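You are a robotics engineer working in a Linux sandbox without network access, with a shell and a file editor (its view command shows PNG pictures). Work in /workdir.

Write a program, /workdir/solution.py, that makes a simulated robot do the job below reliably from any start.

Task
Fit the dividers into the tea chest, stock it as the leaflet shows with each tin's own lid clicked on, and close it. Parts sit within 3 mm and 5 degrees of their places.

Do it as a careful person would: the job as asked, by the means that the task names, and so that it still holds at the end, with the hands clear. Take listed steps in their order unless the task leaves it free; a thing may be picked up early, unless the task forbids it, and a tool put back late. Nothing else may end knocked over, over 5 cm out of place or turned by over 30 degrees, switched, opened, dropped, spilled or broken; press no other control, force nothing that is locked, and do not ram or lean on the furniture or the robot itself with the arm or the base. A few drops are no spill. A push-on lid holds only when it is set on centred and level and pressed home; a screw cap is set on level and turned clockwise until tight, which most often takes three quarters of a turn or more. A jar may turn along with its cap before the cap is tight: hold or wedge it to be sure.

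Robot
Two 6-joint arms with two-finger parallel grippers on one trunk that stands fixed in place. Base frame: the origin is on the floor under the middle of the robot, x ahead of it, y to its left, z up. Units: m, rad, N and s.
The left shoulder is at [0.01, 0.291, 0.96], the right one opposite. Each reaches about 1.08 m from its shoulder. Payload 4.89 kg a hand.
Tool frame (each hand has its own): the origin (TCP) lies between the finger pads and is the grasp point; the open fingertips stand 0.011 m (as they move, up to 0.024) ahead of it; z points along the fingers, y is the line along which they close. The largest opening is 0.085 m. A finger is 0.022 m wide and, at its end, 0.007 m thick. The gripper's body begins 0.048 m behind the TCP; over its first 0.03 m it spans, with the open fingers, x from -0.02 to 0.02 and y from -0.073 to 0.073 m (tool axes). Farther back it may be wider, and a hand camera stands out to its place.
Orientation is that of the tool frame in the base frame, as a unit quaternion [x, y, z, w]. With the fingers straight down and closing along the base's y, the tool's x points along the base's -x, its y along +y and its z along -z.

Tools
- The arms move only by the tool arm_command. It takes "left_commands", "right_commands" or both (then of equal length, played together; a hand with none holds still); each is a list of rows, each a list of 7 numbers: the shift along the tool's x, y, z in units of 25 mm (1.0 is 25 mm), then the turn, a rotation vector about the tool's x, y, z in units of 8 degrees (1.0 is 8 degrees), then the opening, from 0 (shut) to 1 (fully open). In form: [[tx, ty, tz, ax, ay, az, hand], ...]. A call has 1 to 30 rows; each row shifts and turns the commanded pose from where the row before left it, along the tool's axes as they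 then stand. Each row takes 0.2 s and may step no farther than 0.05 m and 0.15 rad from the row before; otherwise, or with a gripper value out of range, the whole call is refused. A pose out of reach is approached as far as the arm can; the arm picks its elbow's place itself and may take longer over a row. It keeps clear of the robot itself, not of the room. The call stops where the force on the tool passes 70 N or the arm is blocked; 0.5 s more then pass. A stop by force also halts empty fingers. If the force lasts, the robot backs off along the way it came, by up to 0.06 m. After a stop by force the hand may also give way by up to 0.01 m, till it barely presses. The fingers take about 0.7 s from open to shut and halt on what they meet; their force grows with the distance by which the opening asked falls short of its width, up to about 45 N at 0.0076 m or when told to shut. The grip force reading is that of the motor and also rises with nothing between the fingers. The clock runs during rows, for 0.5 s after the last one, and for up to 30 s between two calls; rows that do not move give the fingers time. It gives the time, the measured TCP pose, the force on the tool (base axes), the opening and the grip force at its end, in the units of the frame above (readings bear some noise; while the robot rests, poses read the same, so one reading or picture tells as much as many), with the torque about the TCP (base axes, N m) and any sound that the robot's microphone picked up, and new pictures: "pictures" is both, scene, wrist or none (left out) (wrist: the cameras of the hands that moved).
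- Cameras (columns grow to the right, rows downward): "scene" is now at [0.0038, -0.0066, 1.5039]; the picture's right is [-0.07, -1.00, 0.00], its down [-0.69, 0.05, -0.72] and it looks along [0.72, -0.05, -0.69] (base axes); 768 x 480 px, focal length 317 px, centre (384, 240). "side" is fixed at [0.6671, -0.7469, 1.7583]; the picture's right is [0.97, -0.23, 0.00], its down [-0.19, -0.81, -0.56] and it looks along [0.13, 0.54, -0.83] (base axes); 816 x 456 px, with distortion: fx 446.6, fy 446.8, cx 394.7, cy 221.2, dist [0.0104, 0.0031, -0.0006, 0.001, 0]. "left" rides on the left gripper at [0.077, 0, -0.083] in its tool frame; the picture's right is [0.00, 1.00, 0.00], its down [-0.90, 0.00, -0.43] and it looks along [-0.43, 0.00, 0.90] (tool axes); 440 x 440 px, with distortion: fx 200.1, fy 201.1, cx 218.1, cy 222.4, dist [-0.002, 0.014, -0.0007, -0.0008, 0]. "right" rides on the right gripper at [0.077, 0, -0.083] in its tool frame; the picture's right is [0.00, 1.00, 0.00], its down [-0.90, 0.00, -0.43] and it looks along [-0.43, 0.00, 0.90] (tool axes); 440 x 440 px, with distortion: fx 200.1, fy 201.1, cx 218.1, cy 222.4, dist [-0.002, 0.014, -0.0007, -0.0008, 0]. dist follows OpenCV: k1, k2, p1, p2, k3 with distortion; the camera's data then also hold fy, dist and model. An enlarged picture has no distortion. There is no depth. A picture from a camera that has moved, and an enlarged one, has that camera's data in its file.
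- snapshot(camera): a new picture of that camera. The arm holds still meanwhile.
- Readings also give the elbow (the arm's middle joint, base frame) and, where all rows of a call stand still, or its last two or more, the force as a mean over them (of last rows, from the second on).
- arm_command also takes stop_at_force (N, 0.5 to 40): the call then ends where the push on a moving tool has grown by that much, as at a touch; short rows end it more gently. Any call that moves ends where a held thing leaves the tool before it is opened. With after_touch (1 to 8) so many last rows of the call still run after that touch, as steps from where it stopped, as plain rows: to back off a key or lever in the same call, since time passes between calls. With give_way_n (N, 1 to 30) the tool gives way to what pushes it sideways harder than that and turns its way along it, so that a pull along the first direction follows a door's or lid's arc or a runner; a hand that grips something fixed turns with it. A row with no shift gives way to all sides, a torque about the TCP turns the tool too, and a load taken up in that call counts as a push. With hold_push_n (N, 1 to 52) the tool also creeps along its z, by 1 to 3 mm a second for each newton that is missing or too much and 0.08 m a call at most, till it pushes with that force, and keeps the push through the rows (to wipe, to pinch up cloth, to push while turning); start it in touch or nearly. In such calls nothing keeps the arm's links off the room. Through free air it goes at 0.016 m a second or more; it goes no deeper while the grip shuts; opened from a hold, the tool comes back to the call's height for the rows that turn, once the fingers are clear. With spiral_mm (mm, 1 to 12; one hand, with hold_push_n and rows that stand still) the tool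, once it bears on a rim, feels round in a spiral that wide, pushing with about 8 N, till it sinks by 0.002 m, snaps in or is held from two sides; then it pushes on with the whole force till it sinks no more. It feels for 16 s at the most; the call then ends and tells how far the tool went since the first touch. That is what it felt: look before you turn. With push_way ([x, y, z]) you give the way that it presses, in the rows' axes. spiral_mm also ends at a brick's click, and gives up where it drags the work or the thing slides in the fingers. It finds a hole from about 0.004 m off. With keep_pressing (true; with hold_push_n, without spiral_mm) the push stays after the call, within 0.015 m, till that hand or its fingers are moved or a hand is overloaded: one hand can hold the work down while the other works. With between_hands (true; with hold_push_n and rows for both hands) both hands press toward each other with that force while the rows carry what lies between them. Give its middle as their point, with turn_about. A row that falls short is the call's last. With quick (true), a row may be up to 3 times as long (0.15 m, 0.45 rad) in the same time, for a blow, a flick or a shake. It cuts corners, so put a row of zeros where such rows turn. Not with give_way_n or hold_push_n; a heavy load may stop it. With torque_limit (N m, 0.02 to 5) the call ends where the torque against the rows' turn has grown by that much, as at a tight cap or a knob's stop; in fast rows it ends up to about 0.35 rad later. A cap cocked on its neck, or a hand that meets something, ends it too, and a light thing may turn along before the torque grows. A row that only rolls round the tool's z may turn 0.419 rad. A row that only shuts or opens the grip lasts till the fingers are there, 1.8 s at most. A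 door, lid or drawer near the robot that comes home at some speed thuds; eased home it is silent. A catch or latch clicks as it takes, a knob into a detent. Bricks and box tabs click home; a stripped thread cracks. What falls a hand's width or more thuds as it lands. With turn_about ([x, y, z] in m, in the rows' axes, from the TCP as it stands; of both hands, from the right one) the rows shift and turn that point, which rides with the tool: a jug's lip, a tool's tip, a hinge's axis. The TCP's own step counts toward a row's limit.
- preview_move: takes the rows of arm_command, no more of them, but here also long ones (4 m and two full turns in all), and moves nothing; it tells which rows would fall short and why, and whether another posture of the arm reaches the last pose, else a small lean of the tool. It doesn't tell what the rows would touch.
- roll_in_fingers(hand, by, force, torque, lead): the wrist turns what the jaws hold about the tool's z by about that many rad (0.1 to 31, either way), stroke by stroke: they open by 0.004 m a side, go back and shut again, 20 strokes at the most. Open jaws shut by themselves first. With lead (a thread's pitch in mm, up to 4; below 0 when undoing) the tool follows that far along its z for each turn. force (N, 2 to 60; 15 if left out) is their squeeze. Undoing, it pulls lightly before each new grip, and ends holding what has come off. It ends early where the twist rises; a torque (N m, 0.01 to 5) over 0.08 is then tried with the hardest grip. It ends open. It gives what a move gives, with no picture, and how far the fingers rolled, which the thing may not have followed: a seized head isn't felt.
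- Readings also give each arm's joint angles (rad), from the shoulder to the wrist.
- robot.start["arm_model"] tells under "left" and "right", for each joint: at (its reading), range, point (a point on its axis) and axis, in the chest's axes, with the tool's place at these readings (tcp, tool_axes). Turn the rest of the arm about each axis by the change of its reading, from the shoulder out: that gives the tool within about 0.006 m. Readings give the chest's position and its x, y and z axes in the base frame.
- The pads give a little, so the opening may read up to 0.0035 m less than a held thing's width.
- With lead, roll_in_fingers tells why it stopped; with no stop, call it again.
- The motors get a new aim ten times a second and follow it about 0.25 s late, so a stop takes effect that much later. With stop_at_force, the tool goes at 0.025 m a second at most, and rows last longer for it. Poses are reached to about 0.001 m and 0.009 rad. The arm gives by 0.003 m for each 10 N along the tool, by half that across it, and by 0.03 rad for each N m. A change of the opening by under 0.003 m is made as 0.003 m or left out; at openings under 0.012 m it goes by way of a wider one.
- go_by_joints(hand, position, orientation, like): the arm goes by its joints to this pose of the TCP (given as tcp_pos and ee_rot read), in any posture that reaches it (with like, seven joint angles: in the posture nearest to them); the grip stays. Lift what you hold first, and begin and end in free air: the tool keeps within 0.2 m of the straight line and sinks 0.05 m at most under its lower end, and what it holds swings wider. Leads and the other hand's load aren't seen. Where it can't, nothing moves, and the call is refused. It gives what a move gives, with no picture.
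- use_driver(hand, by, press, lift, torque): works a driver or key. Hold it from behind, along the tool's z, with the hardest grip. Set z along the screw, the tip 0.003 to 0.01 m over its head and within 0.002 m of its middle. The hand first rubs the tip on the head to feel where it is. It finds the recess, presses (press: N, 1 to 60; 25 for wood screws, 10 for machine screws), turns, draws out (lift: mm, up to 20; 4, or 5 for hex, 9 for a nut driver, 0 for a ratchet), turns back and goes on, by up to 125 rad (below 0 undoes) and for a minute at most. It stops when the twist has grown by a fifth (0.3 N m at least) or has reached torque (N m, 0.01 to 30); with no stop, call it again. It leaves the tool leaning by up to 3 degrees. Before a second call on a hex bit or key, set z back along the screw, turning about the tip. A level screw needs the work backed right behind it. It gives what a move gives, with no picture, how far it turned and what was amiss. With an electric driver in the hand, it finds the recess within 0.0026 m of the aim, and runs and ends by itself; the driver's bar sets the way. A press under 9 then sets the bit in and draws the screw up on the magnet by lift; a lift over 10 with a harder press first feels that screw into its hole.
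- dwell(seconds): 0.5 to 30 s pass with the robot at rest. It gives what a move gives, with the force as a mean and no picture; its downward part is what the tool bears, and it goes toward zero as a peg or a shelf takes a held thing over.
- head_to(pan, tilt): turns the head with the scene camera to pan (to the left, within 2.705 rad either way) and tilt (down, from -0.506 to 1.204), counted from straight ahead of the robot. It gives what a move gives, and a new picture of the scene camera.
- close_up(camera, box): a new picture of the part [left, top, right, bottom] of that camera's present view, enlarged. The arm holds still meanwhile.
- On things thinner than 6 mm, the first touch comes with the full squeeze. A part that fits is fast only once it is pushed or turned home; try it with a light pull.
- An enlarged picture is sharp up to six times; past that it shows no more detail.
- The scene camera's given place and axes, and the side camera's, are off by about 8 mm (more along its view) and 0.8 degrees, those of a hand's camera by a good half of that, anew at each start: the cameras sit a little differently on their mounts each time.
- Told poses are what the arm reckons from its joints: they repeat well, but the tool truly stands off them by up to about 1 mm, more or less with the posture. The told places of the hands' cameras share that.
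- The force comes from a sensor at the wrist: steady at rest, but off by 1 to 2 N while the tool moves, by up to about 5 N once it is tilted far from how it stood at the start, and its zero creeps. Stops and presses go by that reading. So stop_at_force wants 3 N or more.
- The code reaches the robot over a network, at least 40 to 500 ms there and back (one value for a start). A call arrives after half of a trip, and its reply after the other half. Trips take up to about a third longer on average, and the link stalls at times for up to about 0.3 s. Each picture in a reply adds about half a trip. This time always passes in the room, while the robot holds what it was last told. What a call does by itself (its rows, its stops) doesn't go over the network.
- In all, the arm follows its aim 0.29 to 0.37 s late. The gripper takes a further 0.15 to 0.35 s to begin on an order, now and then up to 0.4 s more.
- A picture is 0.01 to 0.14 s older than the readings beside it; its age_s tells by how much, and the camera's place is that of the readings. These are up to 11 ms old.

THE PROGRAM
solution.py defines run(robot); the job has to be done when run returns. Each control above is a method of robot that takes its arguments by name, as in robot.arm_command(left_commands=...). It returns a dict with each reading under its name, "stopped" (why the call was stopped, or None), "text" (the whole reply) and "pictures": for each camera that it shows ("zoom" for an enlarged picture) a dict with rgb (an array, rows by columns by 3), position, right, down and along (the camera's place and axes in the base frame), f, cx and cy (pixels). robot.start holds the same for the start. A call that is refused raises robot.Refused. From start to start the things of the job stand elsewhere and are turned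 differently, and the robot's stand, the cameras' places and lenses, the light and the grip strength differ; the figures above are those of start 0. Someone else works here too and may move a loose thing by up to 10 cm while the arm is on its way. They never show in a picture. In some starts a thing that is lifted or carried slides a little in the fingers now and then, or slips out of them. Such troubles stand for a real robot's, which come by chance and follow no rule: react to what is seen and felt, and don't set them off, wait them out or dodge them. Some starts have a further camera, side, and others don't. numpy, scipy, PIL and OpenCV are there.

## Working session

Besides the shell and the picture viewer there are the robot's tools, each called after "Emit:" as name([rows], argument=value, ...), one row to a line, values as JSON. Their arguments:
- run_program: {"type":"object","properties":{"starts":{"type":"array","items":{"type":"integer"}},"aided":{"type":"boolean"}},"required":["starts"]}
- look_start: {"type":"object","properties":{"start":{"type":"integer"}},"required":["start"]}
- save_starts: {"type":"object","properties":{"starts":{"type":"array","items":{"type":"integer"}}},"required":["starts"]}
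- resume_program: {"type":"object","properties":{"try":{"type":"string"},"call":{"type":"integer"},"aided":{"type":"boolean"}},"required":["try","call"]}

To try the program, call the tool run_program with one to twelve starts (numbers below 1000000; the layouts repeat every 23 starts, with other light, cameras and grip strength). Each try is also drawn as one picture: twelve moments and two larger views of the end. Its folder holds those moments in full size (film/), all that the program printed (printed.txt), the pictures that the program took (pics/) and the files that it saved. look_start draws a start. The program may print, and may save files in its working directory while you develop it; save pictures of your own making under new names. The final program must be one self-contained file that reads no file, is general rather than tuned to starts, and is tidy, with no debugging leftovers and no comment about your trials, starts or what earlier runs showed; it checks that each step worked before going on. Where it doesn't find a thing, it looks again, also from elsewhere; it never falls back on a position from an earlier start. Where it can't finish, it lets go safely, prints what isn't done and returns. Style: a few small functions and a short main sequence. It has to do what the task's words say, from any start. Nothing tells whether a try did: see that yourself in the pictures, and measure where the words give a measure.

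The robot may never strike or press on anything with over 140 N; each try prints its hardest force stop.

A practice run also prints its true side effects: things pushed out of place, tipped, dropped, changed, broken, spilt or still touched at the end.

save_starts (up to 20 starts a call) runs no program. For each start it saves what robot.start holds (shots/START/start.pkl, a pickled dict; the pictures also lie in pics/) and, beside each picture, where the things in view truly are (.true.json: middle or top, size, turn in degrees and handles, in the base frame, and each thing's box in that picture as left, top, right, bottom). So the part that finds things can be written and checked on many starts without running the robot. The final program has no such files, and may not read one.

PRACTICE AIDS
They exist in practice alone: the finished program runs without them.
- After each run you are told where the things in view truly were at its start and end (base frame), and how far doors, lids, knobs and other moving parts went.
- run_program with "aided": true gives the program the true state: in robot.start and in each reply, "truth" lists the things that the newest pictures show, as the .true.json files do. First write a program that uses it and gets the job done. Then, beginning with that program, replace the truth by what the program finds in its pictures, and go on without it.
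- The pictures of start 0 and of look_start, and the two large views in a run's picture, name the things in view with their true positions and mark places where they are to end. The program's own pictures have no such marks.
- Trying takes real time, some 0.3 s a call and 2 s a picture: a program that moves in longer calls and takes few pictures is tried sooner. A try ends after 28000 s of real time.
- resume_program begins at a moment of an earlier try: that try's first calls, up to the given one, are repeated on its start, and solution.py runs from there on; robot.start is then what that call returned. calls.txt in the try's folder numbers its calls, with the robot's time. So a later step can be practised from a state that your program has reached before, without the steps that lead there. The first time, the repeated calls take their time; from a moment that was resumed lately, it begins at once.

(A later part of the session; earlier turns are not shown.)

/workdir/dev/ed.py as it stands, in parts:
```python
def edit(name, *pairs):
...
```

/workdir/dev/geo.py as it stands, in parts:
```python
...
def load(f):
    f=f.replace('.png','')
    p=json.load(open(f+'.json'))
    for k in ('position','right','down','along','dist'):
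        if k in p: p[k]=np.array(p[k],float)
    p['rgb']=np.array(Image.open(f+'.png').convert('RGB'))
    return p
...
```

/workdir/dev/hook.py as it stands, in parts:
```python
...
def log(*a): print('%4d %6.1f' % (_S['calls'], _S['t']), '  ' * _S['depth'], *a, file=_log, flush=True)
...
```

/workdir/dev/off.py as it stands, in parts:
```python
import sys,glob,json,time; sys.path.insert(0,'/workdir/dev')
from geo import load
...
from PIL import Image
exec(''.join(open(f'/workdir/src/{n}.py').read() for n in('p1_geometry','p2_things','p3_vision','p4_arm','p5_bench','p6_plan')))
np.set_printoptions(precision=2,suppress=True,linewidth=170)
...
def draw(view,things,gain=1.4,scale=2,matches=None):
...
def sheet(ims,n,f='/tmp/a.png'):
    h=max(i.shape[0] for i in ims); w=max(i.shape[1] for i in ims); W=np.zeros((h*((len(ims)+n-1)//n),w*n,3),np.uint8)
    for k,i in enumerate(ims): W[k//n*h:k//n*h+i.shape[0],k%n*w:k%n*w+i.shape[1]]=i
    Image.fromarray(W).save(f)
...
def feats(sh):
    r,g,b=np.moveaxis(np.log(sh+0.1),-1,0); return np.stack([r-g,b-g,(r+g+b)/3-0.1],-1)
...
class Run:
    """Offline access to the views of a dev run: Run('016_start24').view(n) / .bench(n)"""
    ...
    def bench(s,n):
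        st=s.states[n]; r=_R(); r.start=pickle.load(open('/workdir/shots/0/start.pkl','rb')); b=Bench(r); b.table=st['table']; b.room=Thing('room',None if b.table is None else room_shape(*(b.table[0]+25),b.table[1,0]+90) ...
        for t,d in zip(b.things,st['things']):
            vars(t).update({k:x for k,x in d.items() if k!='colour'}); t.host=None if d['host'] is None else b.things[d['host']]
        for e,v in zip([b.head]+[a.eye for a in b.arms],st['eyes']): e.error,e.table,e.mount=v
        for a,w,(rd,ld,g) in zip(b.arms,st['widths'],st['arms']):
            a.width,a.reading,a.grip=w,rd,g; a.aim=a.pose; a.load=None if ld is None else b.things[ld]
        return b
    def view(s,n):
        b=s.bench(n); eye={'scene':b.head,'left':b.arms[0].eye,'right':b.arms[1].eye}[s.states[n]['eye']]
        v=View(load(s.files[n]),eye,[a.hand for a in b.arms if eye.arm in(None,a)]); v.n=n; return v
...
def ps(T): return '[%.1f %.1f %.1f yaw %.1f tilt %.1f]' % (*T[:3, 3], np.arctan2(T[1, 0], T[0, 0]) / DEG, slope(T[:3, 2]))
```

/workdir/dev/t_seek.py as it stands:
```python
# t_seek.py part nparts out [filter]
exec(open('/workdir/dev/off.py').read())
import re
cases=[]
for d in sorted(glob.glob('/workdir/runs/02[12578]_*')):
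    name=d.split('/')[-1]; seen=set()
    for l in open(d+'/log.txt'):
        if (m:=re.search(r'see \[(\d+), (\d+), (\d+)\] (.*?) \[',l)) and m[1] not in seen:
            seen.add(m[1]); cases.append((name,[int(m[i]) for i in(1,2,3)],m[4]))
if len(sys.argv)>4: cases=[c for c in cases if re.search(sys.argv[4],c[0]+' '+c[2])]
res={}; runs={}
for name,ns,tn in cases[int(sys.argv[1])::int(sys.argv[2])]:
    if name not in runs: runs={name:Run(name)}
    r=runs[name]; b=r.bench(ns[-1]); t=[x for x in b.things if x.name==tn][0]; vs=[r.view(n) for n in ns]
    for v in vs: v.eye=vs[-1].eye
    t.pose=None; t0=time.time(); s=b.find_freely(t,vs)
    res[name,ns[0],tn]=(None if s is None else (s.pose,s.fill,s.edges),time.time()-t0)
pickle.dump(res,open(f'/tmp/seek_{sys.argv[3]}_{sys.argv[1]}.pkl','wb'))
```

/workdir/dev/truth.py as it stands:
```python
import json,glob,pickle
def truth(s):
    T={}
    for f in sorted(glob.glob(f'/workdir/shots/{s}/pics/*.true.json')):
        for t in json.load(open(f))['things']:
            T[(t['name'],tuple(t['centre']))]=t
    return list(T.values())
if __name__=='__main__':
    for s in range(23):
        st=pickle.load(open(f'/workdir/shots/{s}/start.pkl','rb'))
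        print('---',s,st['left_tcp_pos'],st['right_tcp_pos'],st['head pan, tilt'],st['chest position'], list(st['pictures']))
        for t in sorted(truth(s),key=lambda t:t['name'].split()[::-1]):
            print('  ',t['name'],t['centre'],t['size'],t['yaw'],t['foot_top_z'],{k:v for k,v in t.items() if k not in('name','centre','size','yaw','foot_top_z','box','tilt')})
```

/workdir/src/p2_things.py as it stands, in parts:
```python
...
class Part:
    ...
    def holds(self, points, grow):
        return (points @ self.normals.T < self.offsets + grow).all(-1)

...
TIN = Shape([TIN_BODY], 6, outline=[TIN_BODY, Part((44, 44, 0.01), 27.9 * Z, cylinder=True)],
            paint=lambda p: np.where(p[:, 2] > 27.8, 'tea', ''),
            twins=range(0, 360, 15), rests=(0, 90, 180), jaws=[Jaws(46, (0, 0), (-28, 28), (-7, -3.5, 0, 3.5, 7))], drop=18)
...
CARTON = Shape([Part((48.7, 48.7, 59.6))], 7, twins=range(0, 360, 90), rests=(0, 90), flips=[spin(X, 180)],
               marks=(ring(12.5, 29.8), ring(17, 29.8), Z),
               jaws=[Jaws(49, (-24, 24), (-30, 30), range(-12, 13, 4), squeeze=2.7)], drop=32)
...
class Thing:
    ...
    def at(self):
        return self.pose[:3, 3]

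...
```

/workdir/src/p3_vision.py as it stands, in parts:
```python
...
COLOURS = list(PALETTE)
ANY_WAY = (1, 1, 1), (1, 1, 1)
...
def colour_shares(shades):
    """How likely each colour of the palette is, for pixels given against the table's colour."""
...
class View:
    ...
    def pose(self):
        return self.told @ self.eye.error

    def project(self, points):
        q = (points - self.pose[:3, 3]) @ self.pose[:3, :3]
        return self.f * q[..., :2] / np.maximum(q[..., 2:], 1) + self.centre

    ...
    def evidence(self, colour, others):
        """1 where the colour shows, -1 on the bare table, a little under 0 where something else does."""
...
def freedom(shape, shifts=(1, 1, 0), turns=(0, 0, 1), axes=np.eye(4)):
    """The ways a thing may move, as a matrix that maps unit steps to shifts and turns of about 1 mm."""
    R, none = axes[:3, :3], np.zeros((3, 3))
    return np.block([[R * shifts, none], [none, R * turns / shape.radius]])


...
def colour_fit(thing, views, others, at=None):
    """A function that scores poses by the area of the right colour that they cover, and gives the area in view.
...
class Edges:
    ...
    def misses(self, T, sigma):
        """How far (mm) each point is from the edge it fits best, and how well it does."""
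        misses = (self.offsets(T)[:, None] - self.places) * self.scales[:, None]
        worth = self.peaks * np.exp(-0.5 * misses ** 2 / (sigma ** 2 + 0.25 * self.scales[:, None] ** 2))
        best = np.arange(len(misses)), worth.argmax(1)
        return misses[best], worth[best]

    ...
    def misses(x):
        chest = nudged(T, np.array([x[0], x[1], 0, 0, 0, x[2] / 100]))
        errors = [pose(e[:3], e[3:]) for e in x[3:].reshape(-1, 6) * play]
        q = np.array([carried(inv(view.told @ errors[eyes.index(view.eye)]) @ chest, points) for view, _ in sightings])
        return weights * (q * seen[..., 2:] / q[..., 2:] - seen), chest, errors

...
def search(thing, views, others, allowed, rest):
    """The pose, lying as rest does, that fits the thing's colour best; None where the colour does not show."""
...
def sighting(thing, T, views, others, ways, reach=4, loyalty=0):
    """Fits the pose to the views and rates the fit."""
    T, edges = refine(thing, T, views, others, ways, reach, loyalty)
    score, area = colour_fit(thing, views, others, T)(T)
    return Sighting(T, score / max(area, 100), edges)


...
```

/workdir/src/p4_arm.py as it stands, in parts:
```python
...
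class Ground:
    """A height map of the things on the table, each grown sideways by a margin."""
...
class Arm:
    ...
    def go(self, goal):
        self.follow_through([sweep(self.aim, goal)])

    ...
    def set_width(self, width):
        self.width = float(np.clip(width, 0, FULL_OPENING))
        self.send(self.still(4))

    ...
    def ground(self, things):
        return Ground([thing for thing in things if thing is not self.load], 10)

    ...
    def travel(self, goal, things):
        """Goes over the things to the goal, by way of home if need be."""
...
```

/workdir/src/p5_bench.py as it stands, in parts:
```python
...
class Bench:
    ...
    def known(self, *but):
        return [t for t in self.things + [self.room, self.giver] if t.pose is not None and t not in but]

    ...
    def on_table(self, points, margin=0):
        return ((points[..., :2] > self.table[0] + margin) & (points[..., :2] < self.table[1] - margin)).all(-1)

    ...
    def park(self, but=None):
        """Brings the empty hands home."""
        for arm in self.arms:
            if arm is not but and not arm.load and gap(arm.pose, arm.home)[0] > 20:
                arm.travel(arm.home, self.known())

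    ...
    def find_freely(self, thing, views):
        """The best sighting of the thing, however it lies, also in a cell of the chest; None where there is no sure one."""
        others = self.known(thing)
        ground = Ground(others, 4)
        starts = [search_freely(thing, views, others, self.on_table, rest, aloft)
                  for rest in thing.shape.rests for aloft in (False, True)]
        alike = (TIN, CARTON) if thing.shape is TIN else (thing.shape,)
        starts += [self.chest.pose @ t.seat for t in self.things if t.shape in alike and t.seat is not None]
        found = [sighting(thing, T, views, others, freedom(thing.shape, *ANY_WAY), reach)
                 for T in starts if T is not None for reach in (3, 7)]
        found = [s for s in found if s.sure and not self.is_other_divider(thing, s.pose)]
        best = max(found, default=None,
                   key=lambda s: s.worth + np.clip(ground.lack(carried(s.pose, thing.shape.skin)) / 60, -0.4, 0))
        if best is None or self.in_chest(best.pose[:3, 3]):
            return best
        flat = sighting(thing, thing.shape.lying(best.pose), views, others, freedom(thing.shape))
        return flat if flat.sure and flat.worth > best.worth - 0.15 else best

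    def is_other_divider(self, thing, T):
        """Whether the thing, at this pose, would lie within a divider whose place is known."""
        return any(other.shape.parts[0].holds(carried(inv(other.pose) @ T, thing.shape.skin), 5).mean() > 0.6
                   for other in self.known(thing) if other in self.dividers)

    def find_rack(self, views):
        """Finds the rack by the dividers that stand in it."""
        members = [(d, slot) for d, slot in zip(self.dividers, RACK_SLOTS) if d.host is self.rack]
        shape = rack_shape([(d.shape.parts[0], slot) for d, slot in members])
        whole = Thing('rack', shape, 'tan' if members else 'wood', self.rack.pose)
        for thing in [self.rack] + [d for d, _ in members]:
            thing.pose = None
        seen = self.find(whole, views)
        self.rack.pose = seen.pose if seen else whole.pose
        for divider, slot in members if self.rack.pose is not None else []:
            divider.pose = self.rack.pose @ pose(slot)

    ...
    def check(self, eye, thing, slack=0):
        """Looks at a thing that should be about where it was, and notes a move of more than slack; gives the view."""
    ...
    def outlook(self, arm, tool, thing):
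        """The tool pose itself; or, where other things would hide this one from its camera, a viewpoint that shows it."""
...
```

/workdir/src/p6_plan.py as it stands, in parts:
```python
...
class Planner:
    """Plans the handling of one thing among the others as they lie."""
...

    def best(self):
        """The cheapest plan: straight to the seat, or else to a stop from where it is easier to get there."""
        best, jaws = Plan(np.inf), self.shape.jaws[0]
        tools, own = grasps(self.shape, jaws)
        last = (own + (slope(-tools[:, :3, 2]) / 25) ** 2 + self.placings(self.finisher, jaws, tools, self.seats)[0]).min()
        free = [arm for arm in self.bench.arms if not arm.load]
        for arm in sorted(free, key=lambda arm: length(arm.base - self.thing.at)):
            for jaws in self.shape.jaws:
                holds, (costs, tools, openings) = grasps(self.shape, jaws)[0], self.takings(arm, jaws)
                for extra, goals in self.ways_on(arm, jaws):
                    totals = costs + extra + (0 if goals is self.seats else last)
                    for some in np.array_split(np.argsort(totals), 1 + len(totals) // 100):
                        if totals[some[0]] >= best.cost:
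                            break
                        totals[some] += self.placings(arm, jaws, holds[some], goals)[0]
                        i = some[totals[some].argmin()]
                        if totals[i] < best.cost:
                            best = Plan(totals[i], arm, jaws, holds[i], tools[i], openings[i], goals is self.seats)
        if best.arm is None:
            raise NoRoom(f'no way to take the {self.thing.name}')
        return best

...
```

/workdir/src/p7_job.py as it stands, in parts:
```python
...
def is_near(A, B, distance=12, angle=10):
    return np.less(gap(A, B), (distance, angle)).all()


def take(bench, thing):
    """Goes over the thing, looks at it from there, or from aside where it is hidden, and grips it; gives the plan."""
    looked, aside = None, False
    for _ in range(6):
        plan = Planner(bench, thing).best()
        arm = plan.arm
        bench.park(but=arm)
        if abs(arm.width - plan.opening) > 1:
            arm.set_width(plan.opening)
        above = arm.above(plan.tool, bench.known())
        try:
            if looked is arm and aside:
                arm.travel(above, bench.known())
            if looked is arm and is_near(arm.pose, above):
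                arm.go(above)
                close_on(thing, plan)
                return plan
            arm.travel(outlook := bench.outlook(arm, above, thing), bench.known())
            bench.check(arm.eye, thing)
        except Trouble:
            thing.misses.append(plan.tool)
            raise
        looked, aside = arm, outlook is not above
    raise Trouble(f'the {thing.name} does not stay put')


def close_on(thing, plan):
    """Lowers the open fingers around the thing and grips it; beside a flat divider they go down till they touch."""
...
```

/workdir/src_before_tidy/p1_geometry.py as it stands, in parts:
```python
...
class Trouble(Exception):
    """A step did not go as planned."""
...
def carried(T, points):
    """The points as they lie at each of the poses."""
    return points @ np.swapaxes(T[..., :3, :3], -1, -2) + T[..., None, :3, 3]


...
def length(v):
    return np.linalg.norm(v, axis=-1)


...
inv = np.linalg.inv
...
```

```bash
cd /workdir && for s in 124 125 149 127 128 129 130 132 133 134 135; do echo "== $s"; dev/ev 029_start$s | cut -c1-130 | grep -v '^4[0-9] seek' | awk 'NR<=34'; done
```

```text
== 124
282 remedy -> blue tin lid off [2.1 1.6 2.7] proud 6.7 turn 9.1 PUSH 
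445 hover TROUBLE the teal carton slipped out
445 find_again teal carton
455 seek -> [788.8 56.7 24.4 y178.9 t90.0]
455 take TROUBLE no way to take the teal carton
455 make_room teal carton
465 take TROUBLE the teal carton is not where it was
465 find_again teal carton
475 seek -> [703.3 144.4 24.4 y171.1 t90.0]
494 seek -> [745.2 221.4 29.8 y89.1 t0.0]
608 END
== 125
494 remedy -> green tin lid off [-3.9 -0.9 -0.6] proud -0.4 turn 0.5 PUSH 
500 remedy -> green tin lid off [-3.8 -0.7 -0.7] proud -0.2 turn 1.1 PUSH 
511 remedy -> yellow tin lid off [ 0.4 -2.2 -0.9] proud -0.7 turn 0.4 PUSH 
517 remedy -> yellow tin lid off [ 0.4 -2.1 -1. ] proud -0.8 turn 0.3 PUSH 
560 END
== 149
72 hover TROUBLE the short divider 1 slipped out
72 find_again short divider 1
82 seek -> [661.7 252.4 37.8 y107.8 t17.2]
237 hover TROUBLE the green tea tin slipped out
237 find_again green tea tin
247 seek -> [923.6 -359.4 27.9 y61.2 t0.0]
627 END
== 127
509 END
== 128
294 remedy -> green tin lid off [ 2. -2.7 3. ] proud 8.4 turn 12.4 PUSH 
427 remedy -> teal carton off [-0.7 2.6 0.3] proud 0.4 turn 0.1 PUSH 
523 END
== 129
299 take TROUBLE no way to take the green tin lid
299 make_room green tin lid
528 remedy -> yellow tin lid off [ 2.1 -0.5 -0.8] proud -0.6 turn 0.4 PUSH 
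564 END
== 130
438 remedy -> teal carton off [-2.3 -1. -0.4] proud -0.2 turn 0.3 PUSH 
500 remedy -> blue tin lid off [ 1.8 -1.8 -0.7] proud -0.4 turn 0.7 PUSH 
506 remedy -> blue tin lid off [ 1.7 -2. -0.9] proud -0.5 turn 0.9 PUSH 
517 remedy -> green tin lid off [ 0.1 -2.7 -0.8] proud -0.6 turn 0.6 PUSH 
523 remedy -> green tin lid off [ 0.1 -2.9 -0.8] proud -0.3 turn 1.1 PUSH 
566 END
== 132
450 remedy -> white carton off [1.2 2.2 0.2] proud 0.5 turn 0.5 PUSH 
521 END
== 133
520 remedy -> white carton off [ 0.6 -2.1 0.7] proud 1.1 turn 1.1 PUSH 
558 END
== 134
100 hover TROUBLE the short divider 2 slipped out
100 find_again short divider 2
116 seek -> [670.7 332.6 9.6 y-86.5 t94.5]
125 hand_over left
152 seek -> [733.6 161.3 22.0 y-164.7 t0.0]
251 take TROUBLE the green tea tin does not stay put
251 find_again green tea tin
261 seek -> [784.1 -310.7 27.9 y-124.6 t0.0]
280 take TROUBLE the green tea tin does not stay put
280 find_again green tea tin
290 seek -> [784.2 -310.7 27.9 y-162.7 t0.0]
309 take TROUBLE the green tea tin does not stay put
309 find_again green tea tin
319 seek -> [784.2 -310.6 27.9 y-94.2 t0.0]
338 take TROUBLE the green tea tin does not stay put
338 find_again green tea tin
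348 seek -> [784.2 -310.8 27.9 y-71.5 t0.0]
367 take TROUBLE the green tea tin does not stay put
367 find_again green tea tin
377 seek -> [784.2 -310.6 27.9 y7.6 t0.0]
539 remedy -> green tin lid off [ 1.1 -1.9 -1. ] proud -0.4 turn 1.4 PUSH 
580 find_again red tin lid
590 seek -> [810.8 93.0 74.4 y15.5 t11.8]
627 remedy -> red tin lid off [ 1.9 -1.4 -1.2] proud -0.3 turn 2.1 PUSH 
679 remedy -> yellow tin lid off [ 1.1 -2. -1.3] proud -1.0 turn 0.9 PUSH 
719 remedy -> orange carton off [-0.8 -2.2 0.5] proud 0.9 turn 0.9 PUSH 
808 remedy -> green tin lid off [-0. -2.6 -1.1] proud -1.0 turn 0.3 PUSH 
814 remedy -> green tin lid off [-0.2 -2.8 -0.8] proud -0.4 turn 0.9 PUSH 
856 END
== 135
69 find_again long divider
107 seek -> [805.0 145.7 63.2 y89.8 t16.4]
114 hover TROUBLE the long divider slipped out
114 find_again long divider
124 seek -> [810.0 146.8 61.7 y-88.5 t24.9]
296 hover TROUBLE the red tea tin slipped out
296 find_again red tea tin
306 seek -> [921.5 98.3 23.0 y-71.5 t90.0]
326 seek -> [721.5 329.8 23.0 y-41.3 t90.0]
344 seek -> [719.7 330.5 27.9 y161.7 t0.0]
394 hover TROUBLE the blue tin lid slipped out
394 find_again blue tin lid
404 seek -> [779.5 -104.6 5.4 y-132.9 t0.0]
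623 hover TROUBLE the white carton slipped out
623 find_again white carton
633 seek -> [661.8 283.9 29.8 y24.3 t0.0]
690 remedy -> blue tin lid off [ 2.2 -0. 0.5] proud 0.8 turn 0.7 PUSH 
696 remedy -> green tin lid off [-2. -1.9 0.5] proud 0.8 turn 0.8 PUSH 
704 remedy -> green tin lid off [-1.6 -1.4 0.1] proud 0.7 turn 1.3 PUSH 
715 remedy -> purple carton off [-2.3 0.3 1.2] proud 1.3 turn 0.6 PUSH 
732 hover TROUBLE the tea chest lid slipped out
732 find_again tea chest lid
742 seek -> [906.5 488.7 17.0 y-101.4 t0.0]
772 END
```

```bash
cd /workdir && W=170 dev/lg 029_start134 228 283 'see \[\d+, \d+, \d+\]' | head -70; echo; W=170 dev/lg 029_start134 570 600 'see \[\d+, \d+, \d+\]' | head -40
```

```text
229 see [99] tea chest [847.1 72.3 37.0 y18.0] moved 0.2 0.1 fill 0.71 edges 0.74 
230 see [98, 100] blue tea tin [755.2 72.4 36.0 y-26.7 t0.5] moved 0.3 0.5 fill 0.29 edges 0.94 
230 remedy -> blue tea tin off [-0.8 0. 0.2] proud 0.4 turn 0.5 ok 
230 fit green tea tin cpu 148 pics 103
230 survey 
232 survey -> []
232 take green tea tin[785.0 -311.3 27.9 y160.2]
232 best -> left cost 10.6 t30 open 62 F
235 see [102] green tea tin [786.4 -312.4 27.9 y160.3] moved 1.8 0.2 fill 0.67 edges 0.79 
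235 best -> right cost 10.6 t30 open 62 F
239 see [103] green tea tin [785.1 -310.5 27.9 y163.5] moved 2.3 3.4 fill 0.72 edges 0.80 
239 best -> left cost 10.5 t30 open 62 F
242 see [104] green tea tin [786.3 -312.4 27.9 y160.5] moved 2.2 0.3 fill 0.68 edges 0.79 
242 best -> right cost 10.6 t30 open 62 F
245 see [105] green tea tin [785.1 -310.6 27.9 y163.6] moved 2.2 3.4 fill 0.72 edges 0.80 
245 best -> left cost 10.5 t30 open 62 F
248 see [106] green tea tin [786.2 -312.5 27.9 y160.4] moved 2.3 0.3 fill 0.68 edges 0.79 
248 best -> right cost 10.6 t30 open 62 F
251 see [107] green tea tin [784.8 -310.6 27.9 y166.6] moved 2.4 6.4 fill 0.69 edges 0.80 
251 take TROUBLE the green tea tin does not stay put
251 find_again green tea tin cpu 164 pics 110
251 free_hands 
254 survey 
255 survey -> ['green tea tin']
255 seek green tea tin(array([ 784.8, -310.6, 27.9]),)
261 see [109, 110, 111] green tea tin [783.9 -310.7 29.1 y-125.9 t0.2] moved 1.2 0.6 fill 0.56 edges 0.62 
261 see [109, 110, 111] green tea tin [783.9 -310.7 29.1 y-124.3 t0.2] moved 1.2 1.0 fill 0.56 edges 0.62 
261 see [109, 110, 111] green tea tin [783.9 -310.7 29.1 y136.5 t0.2] moved 1.7 2.3 fill 0.56 edges 0.62 
261 see [109, 110, 111] green tea tin [784.0 -310.8 29.0 y134.4 t0.3] moved 1.7 0.6 fill 0.56 edges 0.62 
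261 see [109, 110, 111] green tea tin [783.9 -310.7 29.1 y73.4 t0.2] moved 1.1 2.8 fill 0.56 edges 0.62 
261 see [109, 110, 111] green tea tin [783.9 -310.7 29.1 y73.9 t0.2] moved 1.1 2.3 fill 0.56 edges 0.62 
261 see [109, 110, 111] green tea tin [783.9 -310.7 29.1 y-125.5 t0.2] moved 1.4 0.5 fill 0.56 edges 0.62 
261 see [109, 110, 111] green tea tin [783.9 -310.7 29.1 y-126.0 t0.2] moved 1.4 0.5 fill 0.56 edges 0.63 
261 see [109, 110, 111] green tea tin [784.2 -310.5 27.4 y-53.5 t179.5] moved 1.9 14.8 fill 0.03 edges 0.53 
261 see [109, 110, 111] green tea tin [784.2 -310.6 27.4 y-25.8 t179.5] moved 1.9 14.0 fill 0.04 edges 0.52 
261 see [109, 110, 111] green tea tin [784.2 -310.6 27.3 y83.0 t179.5] moved 2.1 7.2 fill 0.03 edges 0.52 
261 see [109, 110, 111] green tea tin [784.2 -310.5 27.4 y77.7 t179.6] moved 2.1 12.1 fill 0.03 edges 0.53 
261 see [109, 110, 111] green tea tin [773.3 17.9 38.0 y18.0] moved 0.0 0.0 fill 0.00 edges 0.00 
261 see [109, 110, 111] green tea tin [773.3 17.9 38.0 y18.0] moved 0.0 0.0 fill 0.00 edges 0.00 
261 see [109, 110, 111] green tea tin [828.4 35.8 38.0 y18.0] moved 0.0 0.0 fill 0.00 edges 0.00 
261 see [109, 110, 111] green tea tin [828.4 35.8 38.0 y18.0] moved 0.0 0.0 fill 0.00 edges 0.00 
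261 see [109, 110, 111] green tea tin [883.6 53.7 38.0 y18.0] moved 0.0 0.0 fill 0.00 edges 0.00 
261 see [109, 110, 111] green tea tin [883.6 53.7 38.0 y18.0] moved 0.0 0.0 fill 0.00 edges 0.00 
261 see [109, 110, 111] green tea tin [938.8 71.6 38.0 y18.0] moved 0.0 0.0 fill 0.00 edges 0.00 
261 see [109, 110, 111] green tea tin [938.8 71.6 38.0 y18.0] moved 0.0 0.0 fill 0.00 edges 0.00 
261 see [109, 110, 111] green tea tin [810.9 90.4 36.0 y18.0] moved 0.0 0.0 fill 0.00 edges 0.00 
261 see [109, 110, 111] green tea tin [810.9 90.4 36.0 y18.0] moved 0.0 0.0 fill 0.00 edges 0.00 
261 see [109, 110, 111] green tea tin [865.7 108.2 36.0 y18.0] moved 0.0 0.0 fill 0.00 edges 0.00 
261 see [109, 110, 111] green tea tin [865.7 108.2 36.0 y18.0] moved 0.0 0.0 fill 0.00 edges 0.00 
261 see [109, 110, 111] green tea tin [920.5 126.0 36.0 y18.0] moved 0.0 0.0 fill 0.00 edges 0.00 
261 see [109, 110, 111] green tea tin [920.5 126.0 36.0 y18.0] moved 0.0 0.0 fill 0.00 edges 0.00 
261 see [109, 110, 111] green tea tin [756.1 72.6 36.0 y18.0] moved 0.0 0.0 fill 0.00 edges 0.00 
261 see [109, 110, 111] green tea tin [756.1 72.6 36.0 y18.0] moved 0.0 0.0 fill 0.00 edges 0.00 
261 see [109, 110, 111] green tea tin [784.1 -310.7 27.9 y-124.6] moved 0.2 1.4 fill 0.56 edges 0.58 
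261 seek -> [784.1 -310.7 27.9 y-124.6]
261 take green tea tin[784.1 -310.7 27.9 y-124.6]
261 best -> left cost 10.4 t30 open 62 F
264 see [112] green tea tin [786.3 -312.1 27.9 y-124.3] moved 2.5 0.3 fill 0.60 edges 0.80 
264 best -> right cost 10.6 t30 open 62 F
268 see [113] green tea tin [785.0 -310.5 27.9 y-130.5] moved 2.0 5.8 fill 0.71 edges 0.81 
268 best -> left cost 10.5 t30 open 62 F
271 see [114] green tea tin [786.4 -312.3 27.9 y-123.2] moved 2.3 1.4 fill 0.59 edges 0.80 
271 best -> right cost 10.6 t30 open 62 F
274 see [115] green tea tin [784.8 -310.5 27.9 y-129.9] moved 2.4 5.3 fill 0.72 edges 0.80 
274 best -> left cost 10.4 t30 open 62 F
277 see [116] green tea tin [786.2 -312.4 27.9 y-125.0] moved 2.4 0.3 fill 0.62 edges 0.80 
277 best -> right cost 10.6 t30 open 62 F
280 see [117] green tea tin [785.3 -310.9 27.9 y-123.4] moved 1.8 1.3 fill 0.70 edges 0.81 
280 take TROUBLE the green tea tin does not stay put
280 find_again green tea tin cpu 190 pics 120

574 see [232] tea chest [847.2 72.7 37.0 y18.0] moved 2.1 0.1 fill 0.72 edges 0.67 
576 see [233, 234] tea chest [847.2 72.6 37.0 y18.0] moved 2.1 0.0 fill 0.71 edges 0.63 
576 see [233, 234] tea chest [847.3 72.6 37.0 y18.0] moved 3.3 0.1 fill 0.71 edges 0.59 
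576 see [233, 234] tea chest [847.3 72.6 37.0 y18.0] moved 3.3 0.1 fill 0.71 edges 0.59 
576 see [233, 234] tea chest [847.3 72.6 37.0 y18.0] moved 3.2 0.2 fill 0.71 edges 0.59 
576 see [233, 234] tea chest [847.3 72.6 37.0 y18.0] moved 3.2 0.2 fill 0.71 edges 0.59 
579 see [236] tea chest [847.1 72.2 37.0 y18.0] moved 0.4 0.0 fill 0.65 edges 0.76 
580 see [235, 237] red tin lid [810.9 93.1 74.0 y76.6 t12.1] moved 11.8 12.1 fill 0.99 edges 0.84 
580 find_again red tin lid cpu 335 pics 240
580 free_hands 
583 survey 
584 survey -> ['red tin lid']
584 seek red tin lid(array([811. , 93. , 74.2]),)
590 see [239, 240, 241] red tin lid [827.1 105.6 52.2 y116.2 t93.0] moved 2.9 4.9 fill 0.78 edges 0.33 
590 see [239, 240, 241] red tin lid [835.4 106.6 52.5 y116.9 t97.8] moved 9.7 7.1 fill 0.19 edges 0.49 
590 see [239, 240, 241] red tin lid [829.4 106.9 56.5 y-46.4 t76.2] moved 3.0 8.0 fill 0.31 edges 0.46 
590 see [239, 240, 241] red tin lid [830.1 106.9 56.4 y-47.2 t77.4] moved 3.7 10.1 fill 0.27 edges 0.47 
590 see [239, 240, 241] red tin lid [832.1 115.6 53.5 y129.6 t84.9] moved 7.1 4.7 fill 0.15 edges 0.26 
590 see [239, 240, 241] red tin lid [836.0 111.4 60.8 y139.1 t84.3] moved 10.5 13.5 fill 0.05 edges 0.36 
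590 see [239, 240, 241] red tin lid [825.0 106.4 57.9 y-39.6 t91.7] moved 0.9 8.2 fill 0.67 edges 0.28 
590 see [239, 240, 241] red tin lid [824.0 104.3 57.7 y-41.2 t62.5] moved 1.7 25.2 fill 0.52 edges 0.46 
590 see [239, 240, 241] red tin lid [810.5 92.7 71.1 y17.9 t2.6] moved 9.0 2.6 fill 0.98 edges 0.53 
590 see [239, 240, 241] red tin lid [810.8 93.0 74.4 y15.5 t11.8] moved 12.3 12.1 fill 0.99 edges 0.83 
590 see [239, 240, 241] red tin lid [870.3 106.6 63.5 y23.6 t10.0] moved 5.1 11.4 fill -0.30 edges 0.50 
590 see [239, 240, 241] red tin lid [867.4 105.6 57.4 y47.3 t3.9] moved 6.2 29.5 fill -0.23 edges 0.42 
590 see [239, 240, 241] red tin lid [921.7 124.0 61.3 y17.3 t0.8] moved 3.0 1.1 fill -0.30 edges 0.00 
590 see [239, 240, 241] red tin lid [921.8 124.0 61.3 y16.1 t0.8] moved 3.0 2.1 fill -0.30 edges 0.00 
590 see [239, 240, 241] red tin lid [756.4 71.7 61.8 y17.0 t0.9] moved 1.8 1.3 fill -0.30 edges 0.00 
590 see [239, 240, 241] red tin lid [756.5 71.7 61.8 y16.8 t1.7] moved 1.7 2.1 fill -0.30 edges 0.00 
590 mark_votes -> [0.0, -1.76]
590 seek -> [810.8 93.0 74.4 y15.5 t11.8]
590 take red tin lid[810.8 93.0 74.4 y15.5 t11.8]
590 best -> left cost 4.1 t3 open 68 F
593 see [242] red tin lid [810.8 92.9 74.4 y16.6 t11.8] moved 0.0 1.0 fill 0.98 edges 0.84 
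593 best -> left cost 3.9 t3 open 68 F
595 feel -> short 1.3 err [-0. 0.7 1.1] 0.40 F [-0.5, 0.3, 0.6] twist -0.04
596 take -> opening 51.1 force 38.9 grip [4.3 0.0 17.3 y180.0 t165.0]
596 set_down red tin lid
596 onward -> tool [810.9 90.3 83.3 y-42.0 t15.0] drop 3.0 F
598 see [243] tea chest [846.9 71.9 37.0 y18.0] moved 0.4 0.0 fill 0.77 edges 0.65 grep: warning: stray \ before d
grep: warning: stray \ before d
grep: warning: stray \ before d
grep: warning: stray \ before d
grep: warning: stray \ before d
grep: warning: stray \ before d
```

```bash
cd /workdir && sed -i 's/02\[12578\]_/02[125789]_/' dev/t_seek.py && python3 - <<'E'
import re,glob
n=0
for d in sorted(glob.glob('/workdir/runs/02[125789]_*')):
    seen=set()
    for l in open(d+'/log.txt'):
        if (m:=re.search(r'see \[(\d+), (\d+), (\d+)\] (.*?) \[',l)) and m[1] not in seen: seen.add(m[1]); n+=1
print(n)
E
rm -f /tmp/seek_old_* /tmp/seek_new_*; cp -r src /tmp/src_029
(OMP_NUM_THREADS=1 timeout 570 python3 dev/t_seek.py 0 2 old 'tea tin' & OMP_NUM_THREADS=1 timeout 570 python3 dev/t_seek.py 1 2 old 'tea tin'; wait); ls /tmp/seek_old*
```

```text
342ls: cannot access '/tmp/seek_old*': No such file or directory
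```

```bash
cd /workdir && sed -i "s#open(f'/workdir/src/{n}.py')#open(os.environ.get('SRC','/workdir/src')+f'/{n}.py')#; s/^import sys,glob,json,time;/import os,sys,glob,json,time;/" dev/off.py && python3 - <<'E'
exec(open('/workdir/dev/ed.py').read())
edit('p5',
("""        alike = (TIN, CARTON) if thing.shape is TIN else (thing.shape,)
""","""        starts += [search(thing, views, others, lambda p: self.on_table(p) & (ground.at(p) == 0), rest)
                   for rest in thing.shape.rests]
        alike = (TIN, CARTON) if thing.shape is TIN else (thing.shape,)
"""),
("not self.is_other_divider(thing, s.pose)]","not self.is_lookalike(thing, s.pose)]"),
(("    def is_other_divider","    def find_rack"),'''    def is_lookalike(self, thing, T):
        """Whether the thing, at this pose, would lie within another of its kind whose place is known."""
        return any(other.shape.parts[0].holds(carried(inv(other.pose) @ T, thing.shape.skin / 2), 4).mean() > 0.6
                   for other in self.known(thing) if other.shape is thing.shape or {thing, other} <= set(self.dividers))

'''))
edit('p6',
('''    def best(self):
        """The cheapest plan: straight to the seat, or else to a stop from where it is easier to get there."""''',
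'''    def best(self, ready=None):
        """The cheapest plan: straight to the seat, or else to a stop from where it is easier to get there.

        An arm that is ready over the thing is preferred.
        """'''),
("totals = costs + extra + (0 if goals is self.seats else last)","totals = costs + extra + (0 if goals is self.seats else last) - (arm is ready)"))
edit('p7',
(("    looked, aside = None, False","    raise Trouble(f'the {thing.name} does not stay put')"),'''    looked, trusted = None, False
    for _ in range(6):
        plan, before = Planner(bench, thing).best(looked), thing.at
        arm = plan.arm
        bench.park(but=arm)
        if abs(arm.width - plan.opening) > 1:
            arm.set_width(plan.opening)
        above = arm.above(plan.tool, bench.known())
        try:
            if looked is arm and trusted:
                arm.travel(above, bench.known())
            if looked is arm and is_near(arm.pose, above):
                arm.go(above)
                close_on(thing, plan)
                return plan
            arm.travel(outlook := bench.outlook(arm, above, thing), bench.known())
            bench.check(arm.eye, thing)
        except Trouble:
            thing.misses.append(plan.tool)
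            raise
        looked, trusted = arm, outlook is not above or (looked is arm and length(thing.at - before) < 2)
'''))
E
sed -n '/^def take/,/^def close_on/p' src/p7_job.py; grep -n "def is_lookalike" -A8 src/p5_bench.py; grep -n "best\b" dev/hook.py dev/t_plan.py | head
time OMP_NUM_THREADS=1 python3 dev/t_seek.py 0 6 new '029_start154 yellow'; python3 - <<'E'
exec(open('/workdir/dev/off.py').read())
for k,x in pickle.load(open('/tmp/seek_new_0.pkl','rb')).items(): print(k,x[0] and (ps(x[0][0]),x[0][1:]),x[1])
E
```

```text
def take(bench, thing):
    """Goes over the thing, looks at it from there, or from aside where it is hidden, and grips it; gives the plan."""
    looked, trusted = None, False
    for _ in range(6):
        plan, before = Planner(bench, thing).best(looked), thing.at
        arm = plan.arm
        bench.park(but=arm)
        if abs(arm.width - plan.opening) > 1:
            arm.set_width(plan.opening)
        above = arm.above(plan.tool, bench.known())
        try:
            if looked is arm and trusted:
                arm.travel(above, bench.known())
            if looked is arm and is_near(arm.pose, above):
                arm.go(above)
                close_on(thing, plan)
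                return plan
            arm.travel(outlook := bench.outlook(arm, above, thing), bench.known())
            bench.check(arm.eye, thing)
        except Trouble:
            thing.misses.append(plan.tool)
            raise
        looked, trusted = arm, outlook is not above or (looked is arm and length(thing.at - before) < 2)
    raise Trouble(f'the {thing.name} does not stay put')


def close_on(thing, plan):
117:    def is_lookalike(self, thing, T):
118-        """Whether the thing, at this pose, would lie within another of its kind whose place is known."""
119-        return any(other.shape.parts[0].holds(carried(inv(other.pose) @ T, thing.shape.skin / 2), 4).mean() > 0.6
120-                   for other in self.known(thing) if other.shape is thing.shape or {thing, other} <= set(self.dividers))
121-
122-    def find_rack(self, views):
123-        """Finds the rack by the dividers that stand in it."""
124-        members = [(d, slot) for d, slot in zip(self.dividers, RACK_SLOTS) if d.host is self.rack]
125-        shape = rack_shape([(d.shape.parts[0], slot) for d, slot in members])
dev/hook.py:78:_wrap(Planner, 'best', None, lambda r, s: '%s cost %.1f tilt %.0f open %.0f final %s' % (r.arm.side, r.cost, slope(-r.tool[:3, 2]), r.opening, r.final))
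dev/t_plan.py:23:        try: p=P.best()
('029_start154', 95, 'yellow tea tin') None 11.096955299377441
('029_start154', 119, 'yellow tea tin') None 10.854193449020386
('029_start154', 144, 'yellow tea tin') None 10.755510807037354
real	0m33.771s
user	0m33.525s
sys	0m0.214s
```

```bash
cd /workdir && cat > /tmp/t.py <<'E'
exec(open('/workdir/dev/off.py').read())
r=Run('029_start154'); ns=[95,96,97]; b=r.bench(ns[-1]); t=b.tins['yellow']; vs=[r.view(n) for n in ns]
for v in vs: v.eye=vs[-1].eye
t.pose=None; others=b.known(t); ground=Ground(others,4)
for rest in t.shape.rests:
    T=search(t,vs,others,lambda p:b.on_table(p)&(ground.at(p)==0),rest); print(ps(T),colour_fit(t,vs,others)(T))
    for reach in (3,7):
        s=sighting(t,T,vs,others,freedom(TIN,*ANY_WAY),reach); print('  ',ps(s.pose),s.fill,s.edges)
T=pose((888,68,27.9)); print(colour_fit(t,vs,others)(T)); s=sighting(t,T,vs,others,freedom(TIN,*ANY_WAY),3); print('  ',ps(s.pose),s.fill,s.edges)
t.pose=s.pose
ims=[draw(v,[t],scale=1) for v in vs]
for c in ('yellow','tea'): ims+=[np.repeat(np.uint8(127+127*np.clip(v.evidence(c,others),-1,1))[...,None],3,2) for v in vs]
sheet(ims,3)
E
python3 /tmp/t.py
```

```text
[871.0 89.0 27.9 yaw -105.7 tilt 0.0] (np.float64(1420.1218736977473), np.float64(6247.715881532484))
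   [878.0 83.7 24.1 yaw -111.0 tilt 6.1] 0.31159221215250915 0.36809140636401544
   [878.1 83.7 23.1 yaw -111.3 tilt 6.3] 0.3054603226107213 0.3769814668199844
[925.1 96.8 23.0 yaw -51.8 tilt 90.0] (np.float64(-2331.194334216996), np.float64(7657.746471824879))
   [926.4 95.6 25.6 yaw -53.7 tilt 83.7] -0.4799028184397557 0.3307172164651713
   [920.7 95.0 26.1 yaw -48.4 tilt 76.2] -0.21514796882438772 0.4142783767757076
[927.0 110.7 27.9 yaw 7.1 tilt 180.0] (np.float64(-3019.2851863543474), np.float64(6850.796577623642))
   [923.7 115.0 28.8 yaw 7.3 tilt 174.9] -0.6997740814532459 0.07692518132924296
   [922.9 113.7 22.8 yaw 6.7 tilt 178.9] -0.6695695638480793 0.0654314796001925
(np.float64(1848.588876163879), np.float64(6557.2900385911835))
   [887.6 67.7 28.0 yaw 1.4 tilt 0.1] 0.5335650458349188 0.7890365854559294
```

View /tmp/a.png

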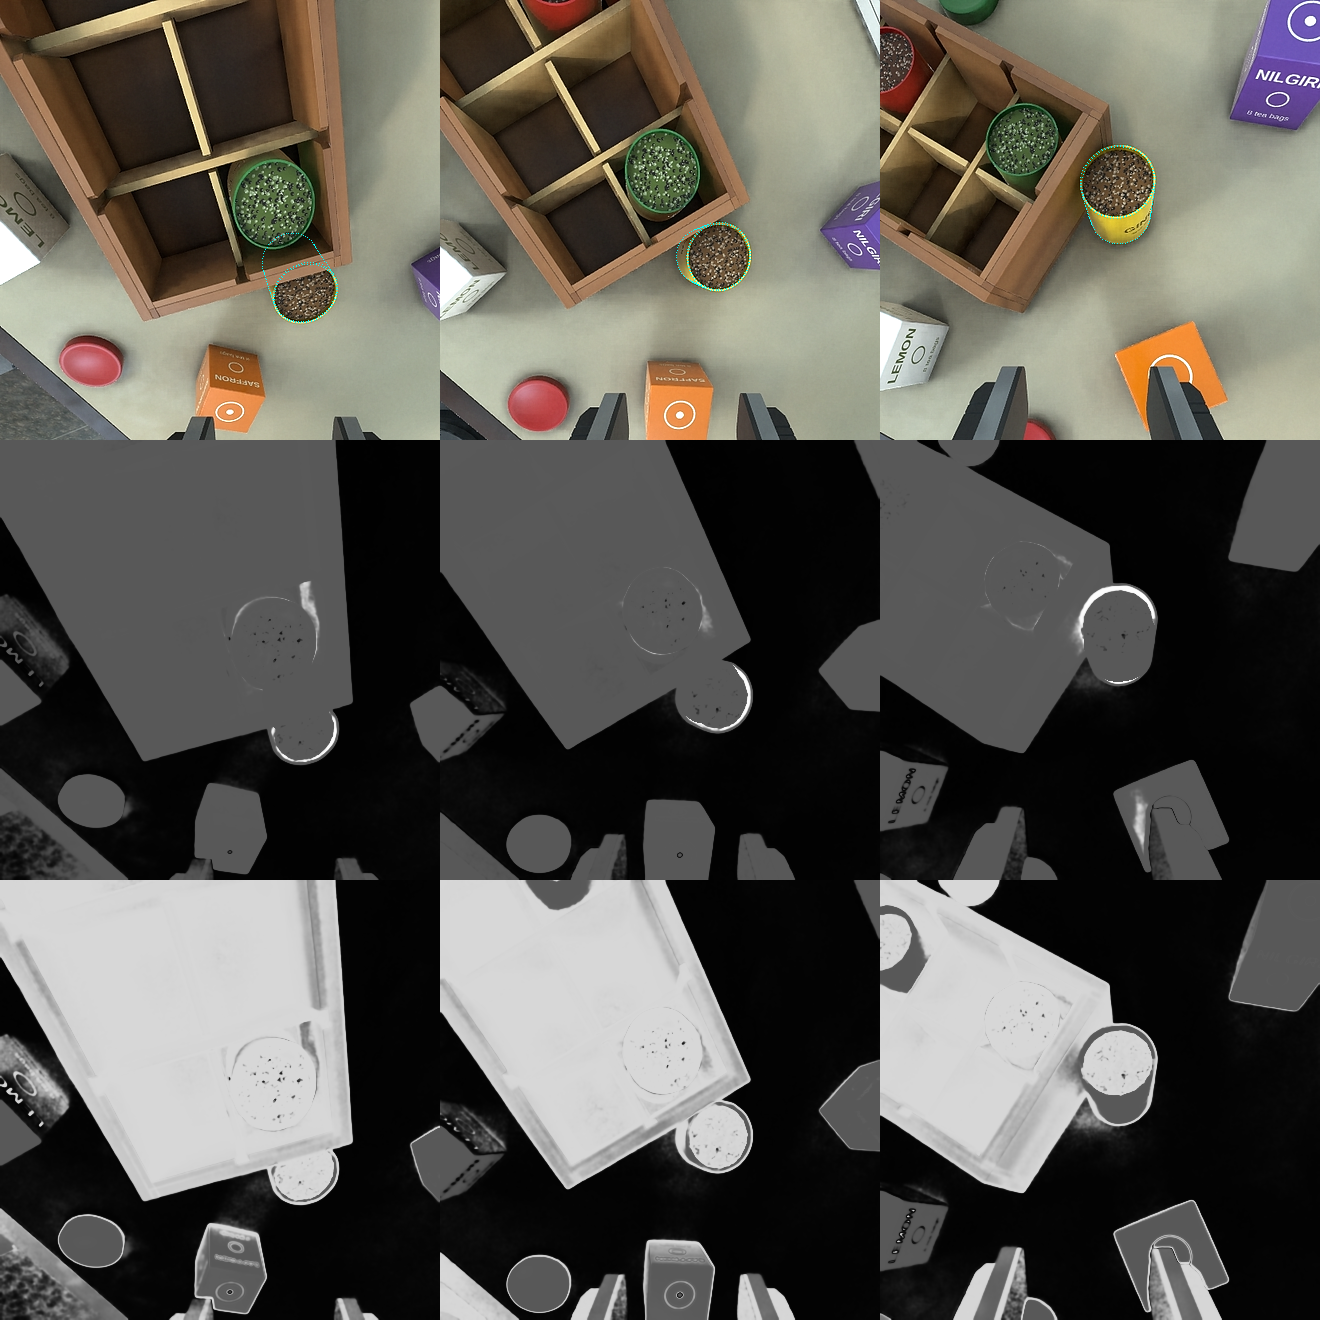

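```bash
cd /workdir && cat > /tmp/t.py <<'E'
exec(open('/workdir/dev/off.py').read())
r=Run('029_start154'); b=r.bench(97); v=r.view(97); t=b.tins['yellow']
print(v.eye.table)
for u,w in [(228,225),(240,232),(222,212),(250,235),(225,150),(238,147)]:
    px=cv2.GaussianBlur(v.rgb,(0,0),1)[w,u]; sh=colour_shares((px/v.eye.table)[None]); print(px,feats(px/v.eye.table),[(c,round(float(s),2)) for c,s in zip(COLOURS,sh[:,0]) if s>.05])
for o in b.known(t):
    for part in o.shape.parts if o.colour=='yellow' else o.shape.shows.get('yellow',[]):
        p=v.project(carried(o.pose,part.corners)); print(o.name,o.at,p.min(0),p.max(0))
E
python3 /tmp/t.py
```

```text
[113.5  115.53 102.63]
[155.56 136.92  39.22] [ 0.13 -0.98 -0.13] [('yellow', 1.0)]
[142.39 125.28  37.  ] [ 0.13 -0.94 -0.2 ] [('yellow', 1.0)]
[56.88 48.45 24.45] [ 0.15 -0.43 -0.85] [('wood', 0.06), ('tan', 0.82), ('yellow', 0.07)]
[134.32 119.17  41.98] [ 0.13 -0.8  -0.2 ] [('yellow', 1.0)]
[65.05 57.18 12.57] [ 0.12 -0.98 -0.91] [('yellow', 1.0)]
[73.29 63.6  17.72] [ 0.14 -0.87 -0.77] [('yellow', 1.0)]
tea chest [871.09 219.39  37.  ] [-75.19 178.37] [ 43.73 254.31]
tea chest lid [965.56 516.08  17.  ] [-220.    -90.67] [-178.95  -48.43]
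yellow tin lid [893.17  69.36   5.35] [206.61 168.01] [274.9  239.01]
```

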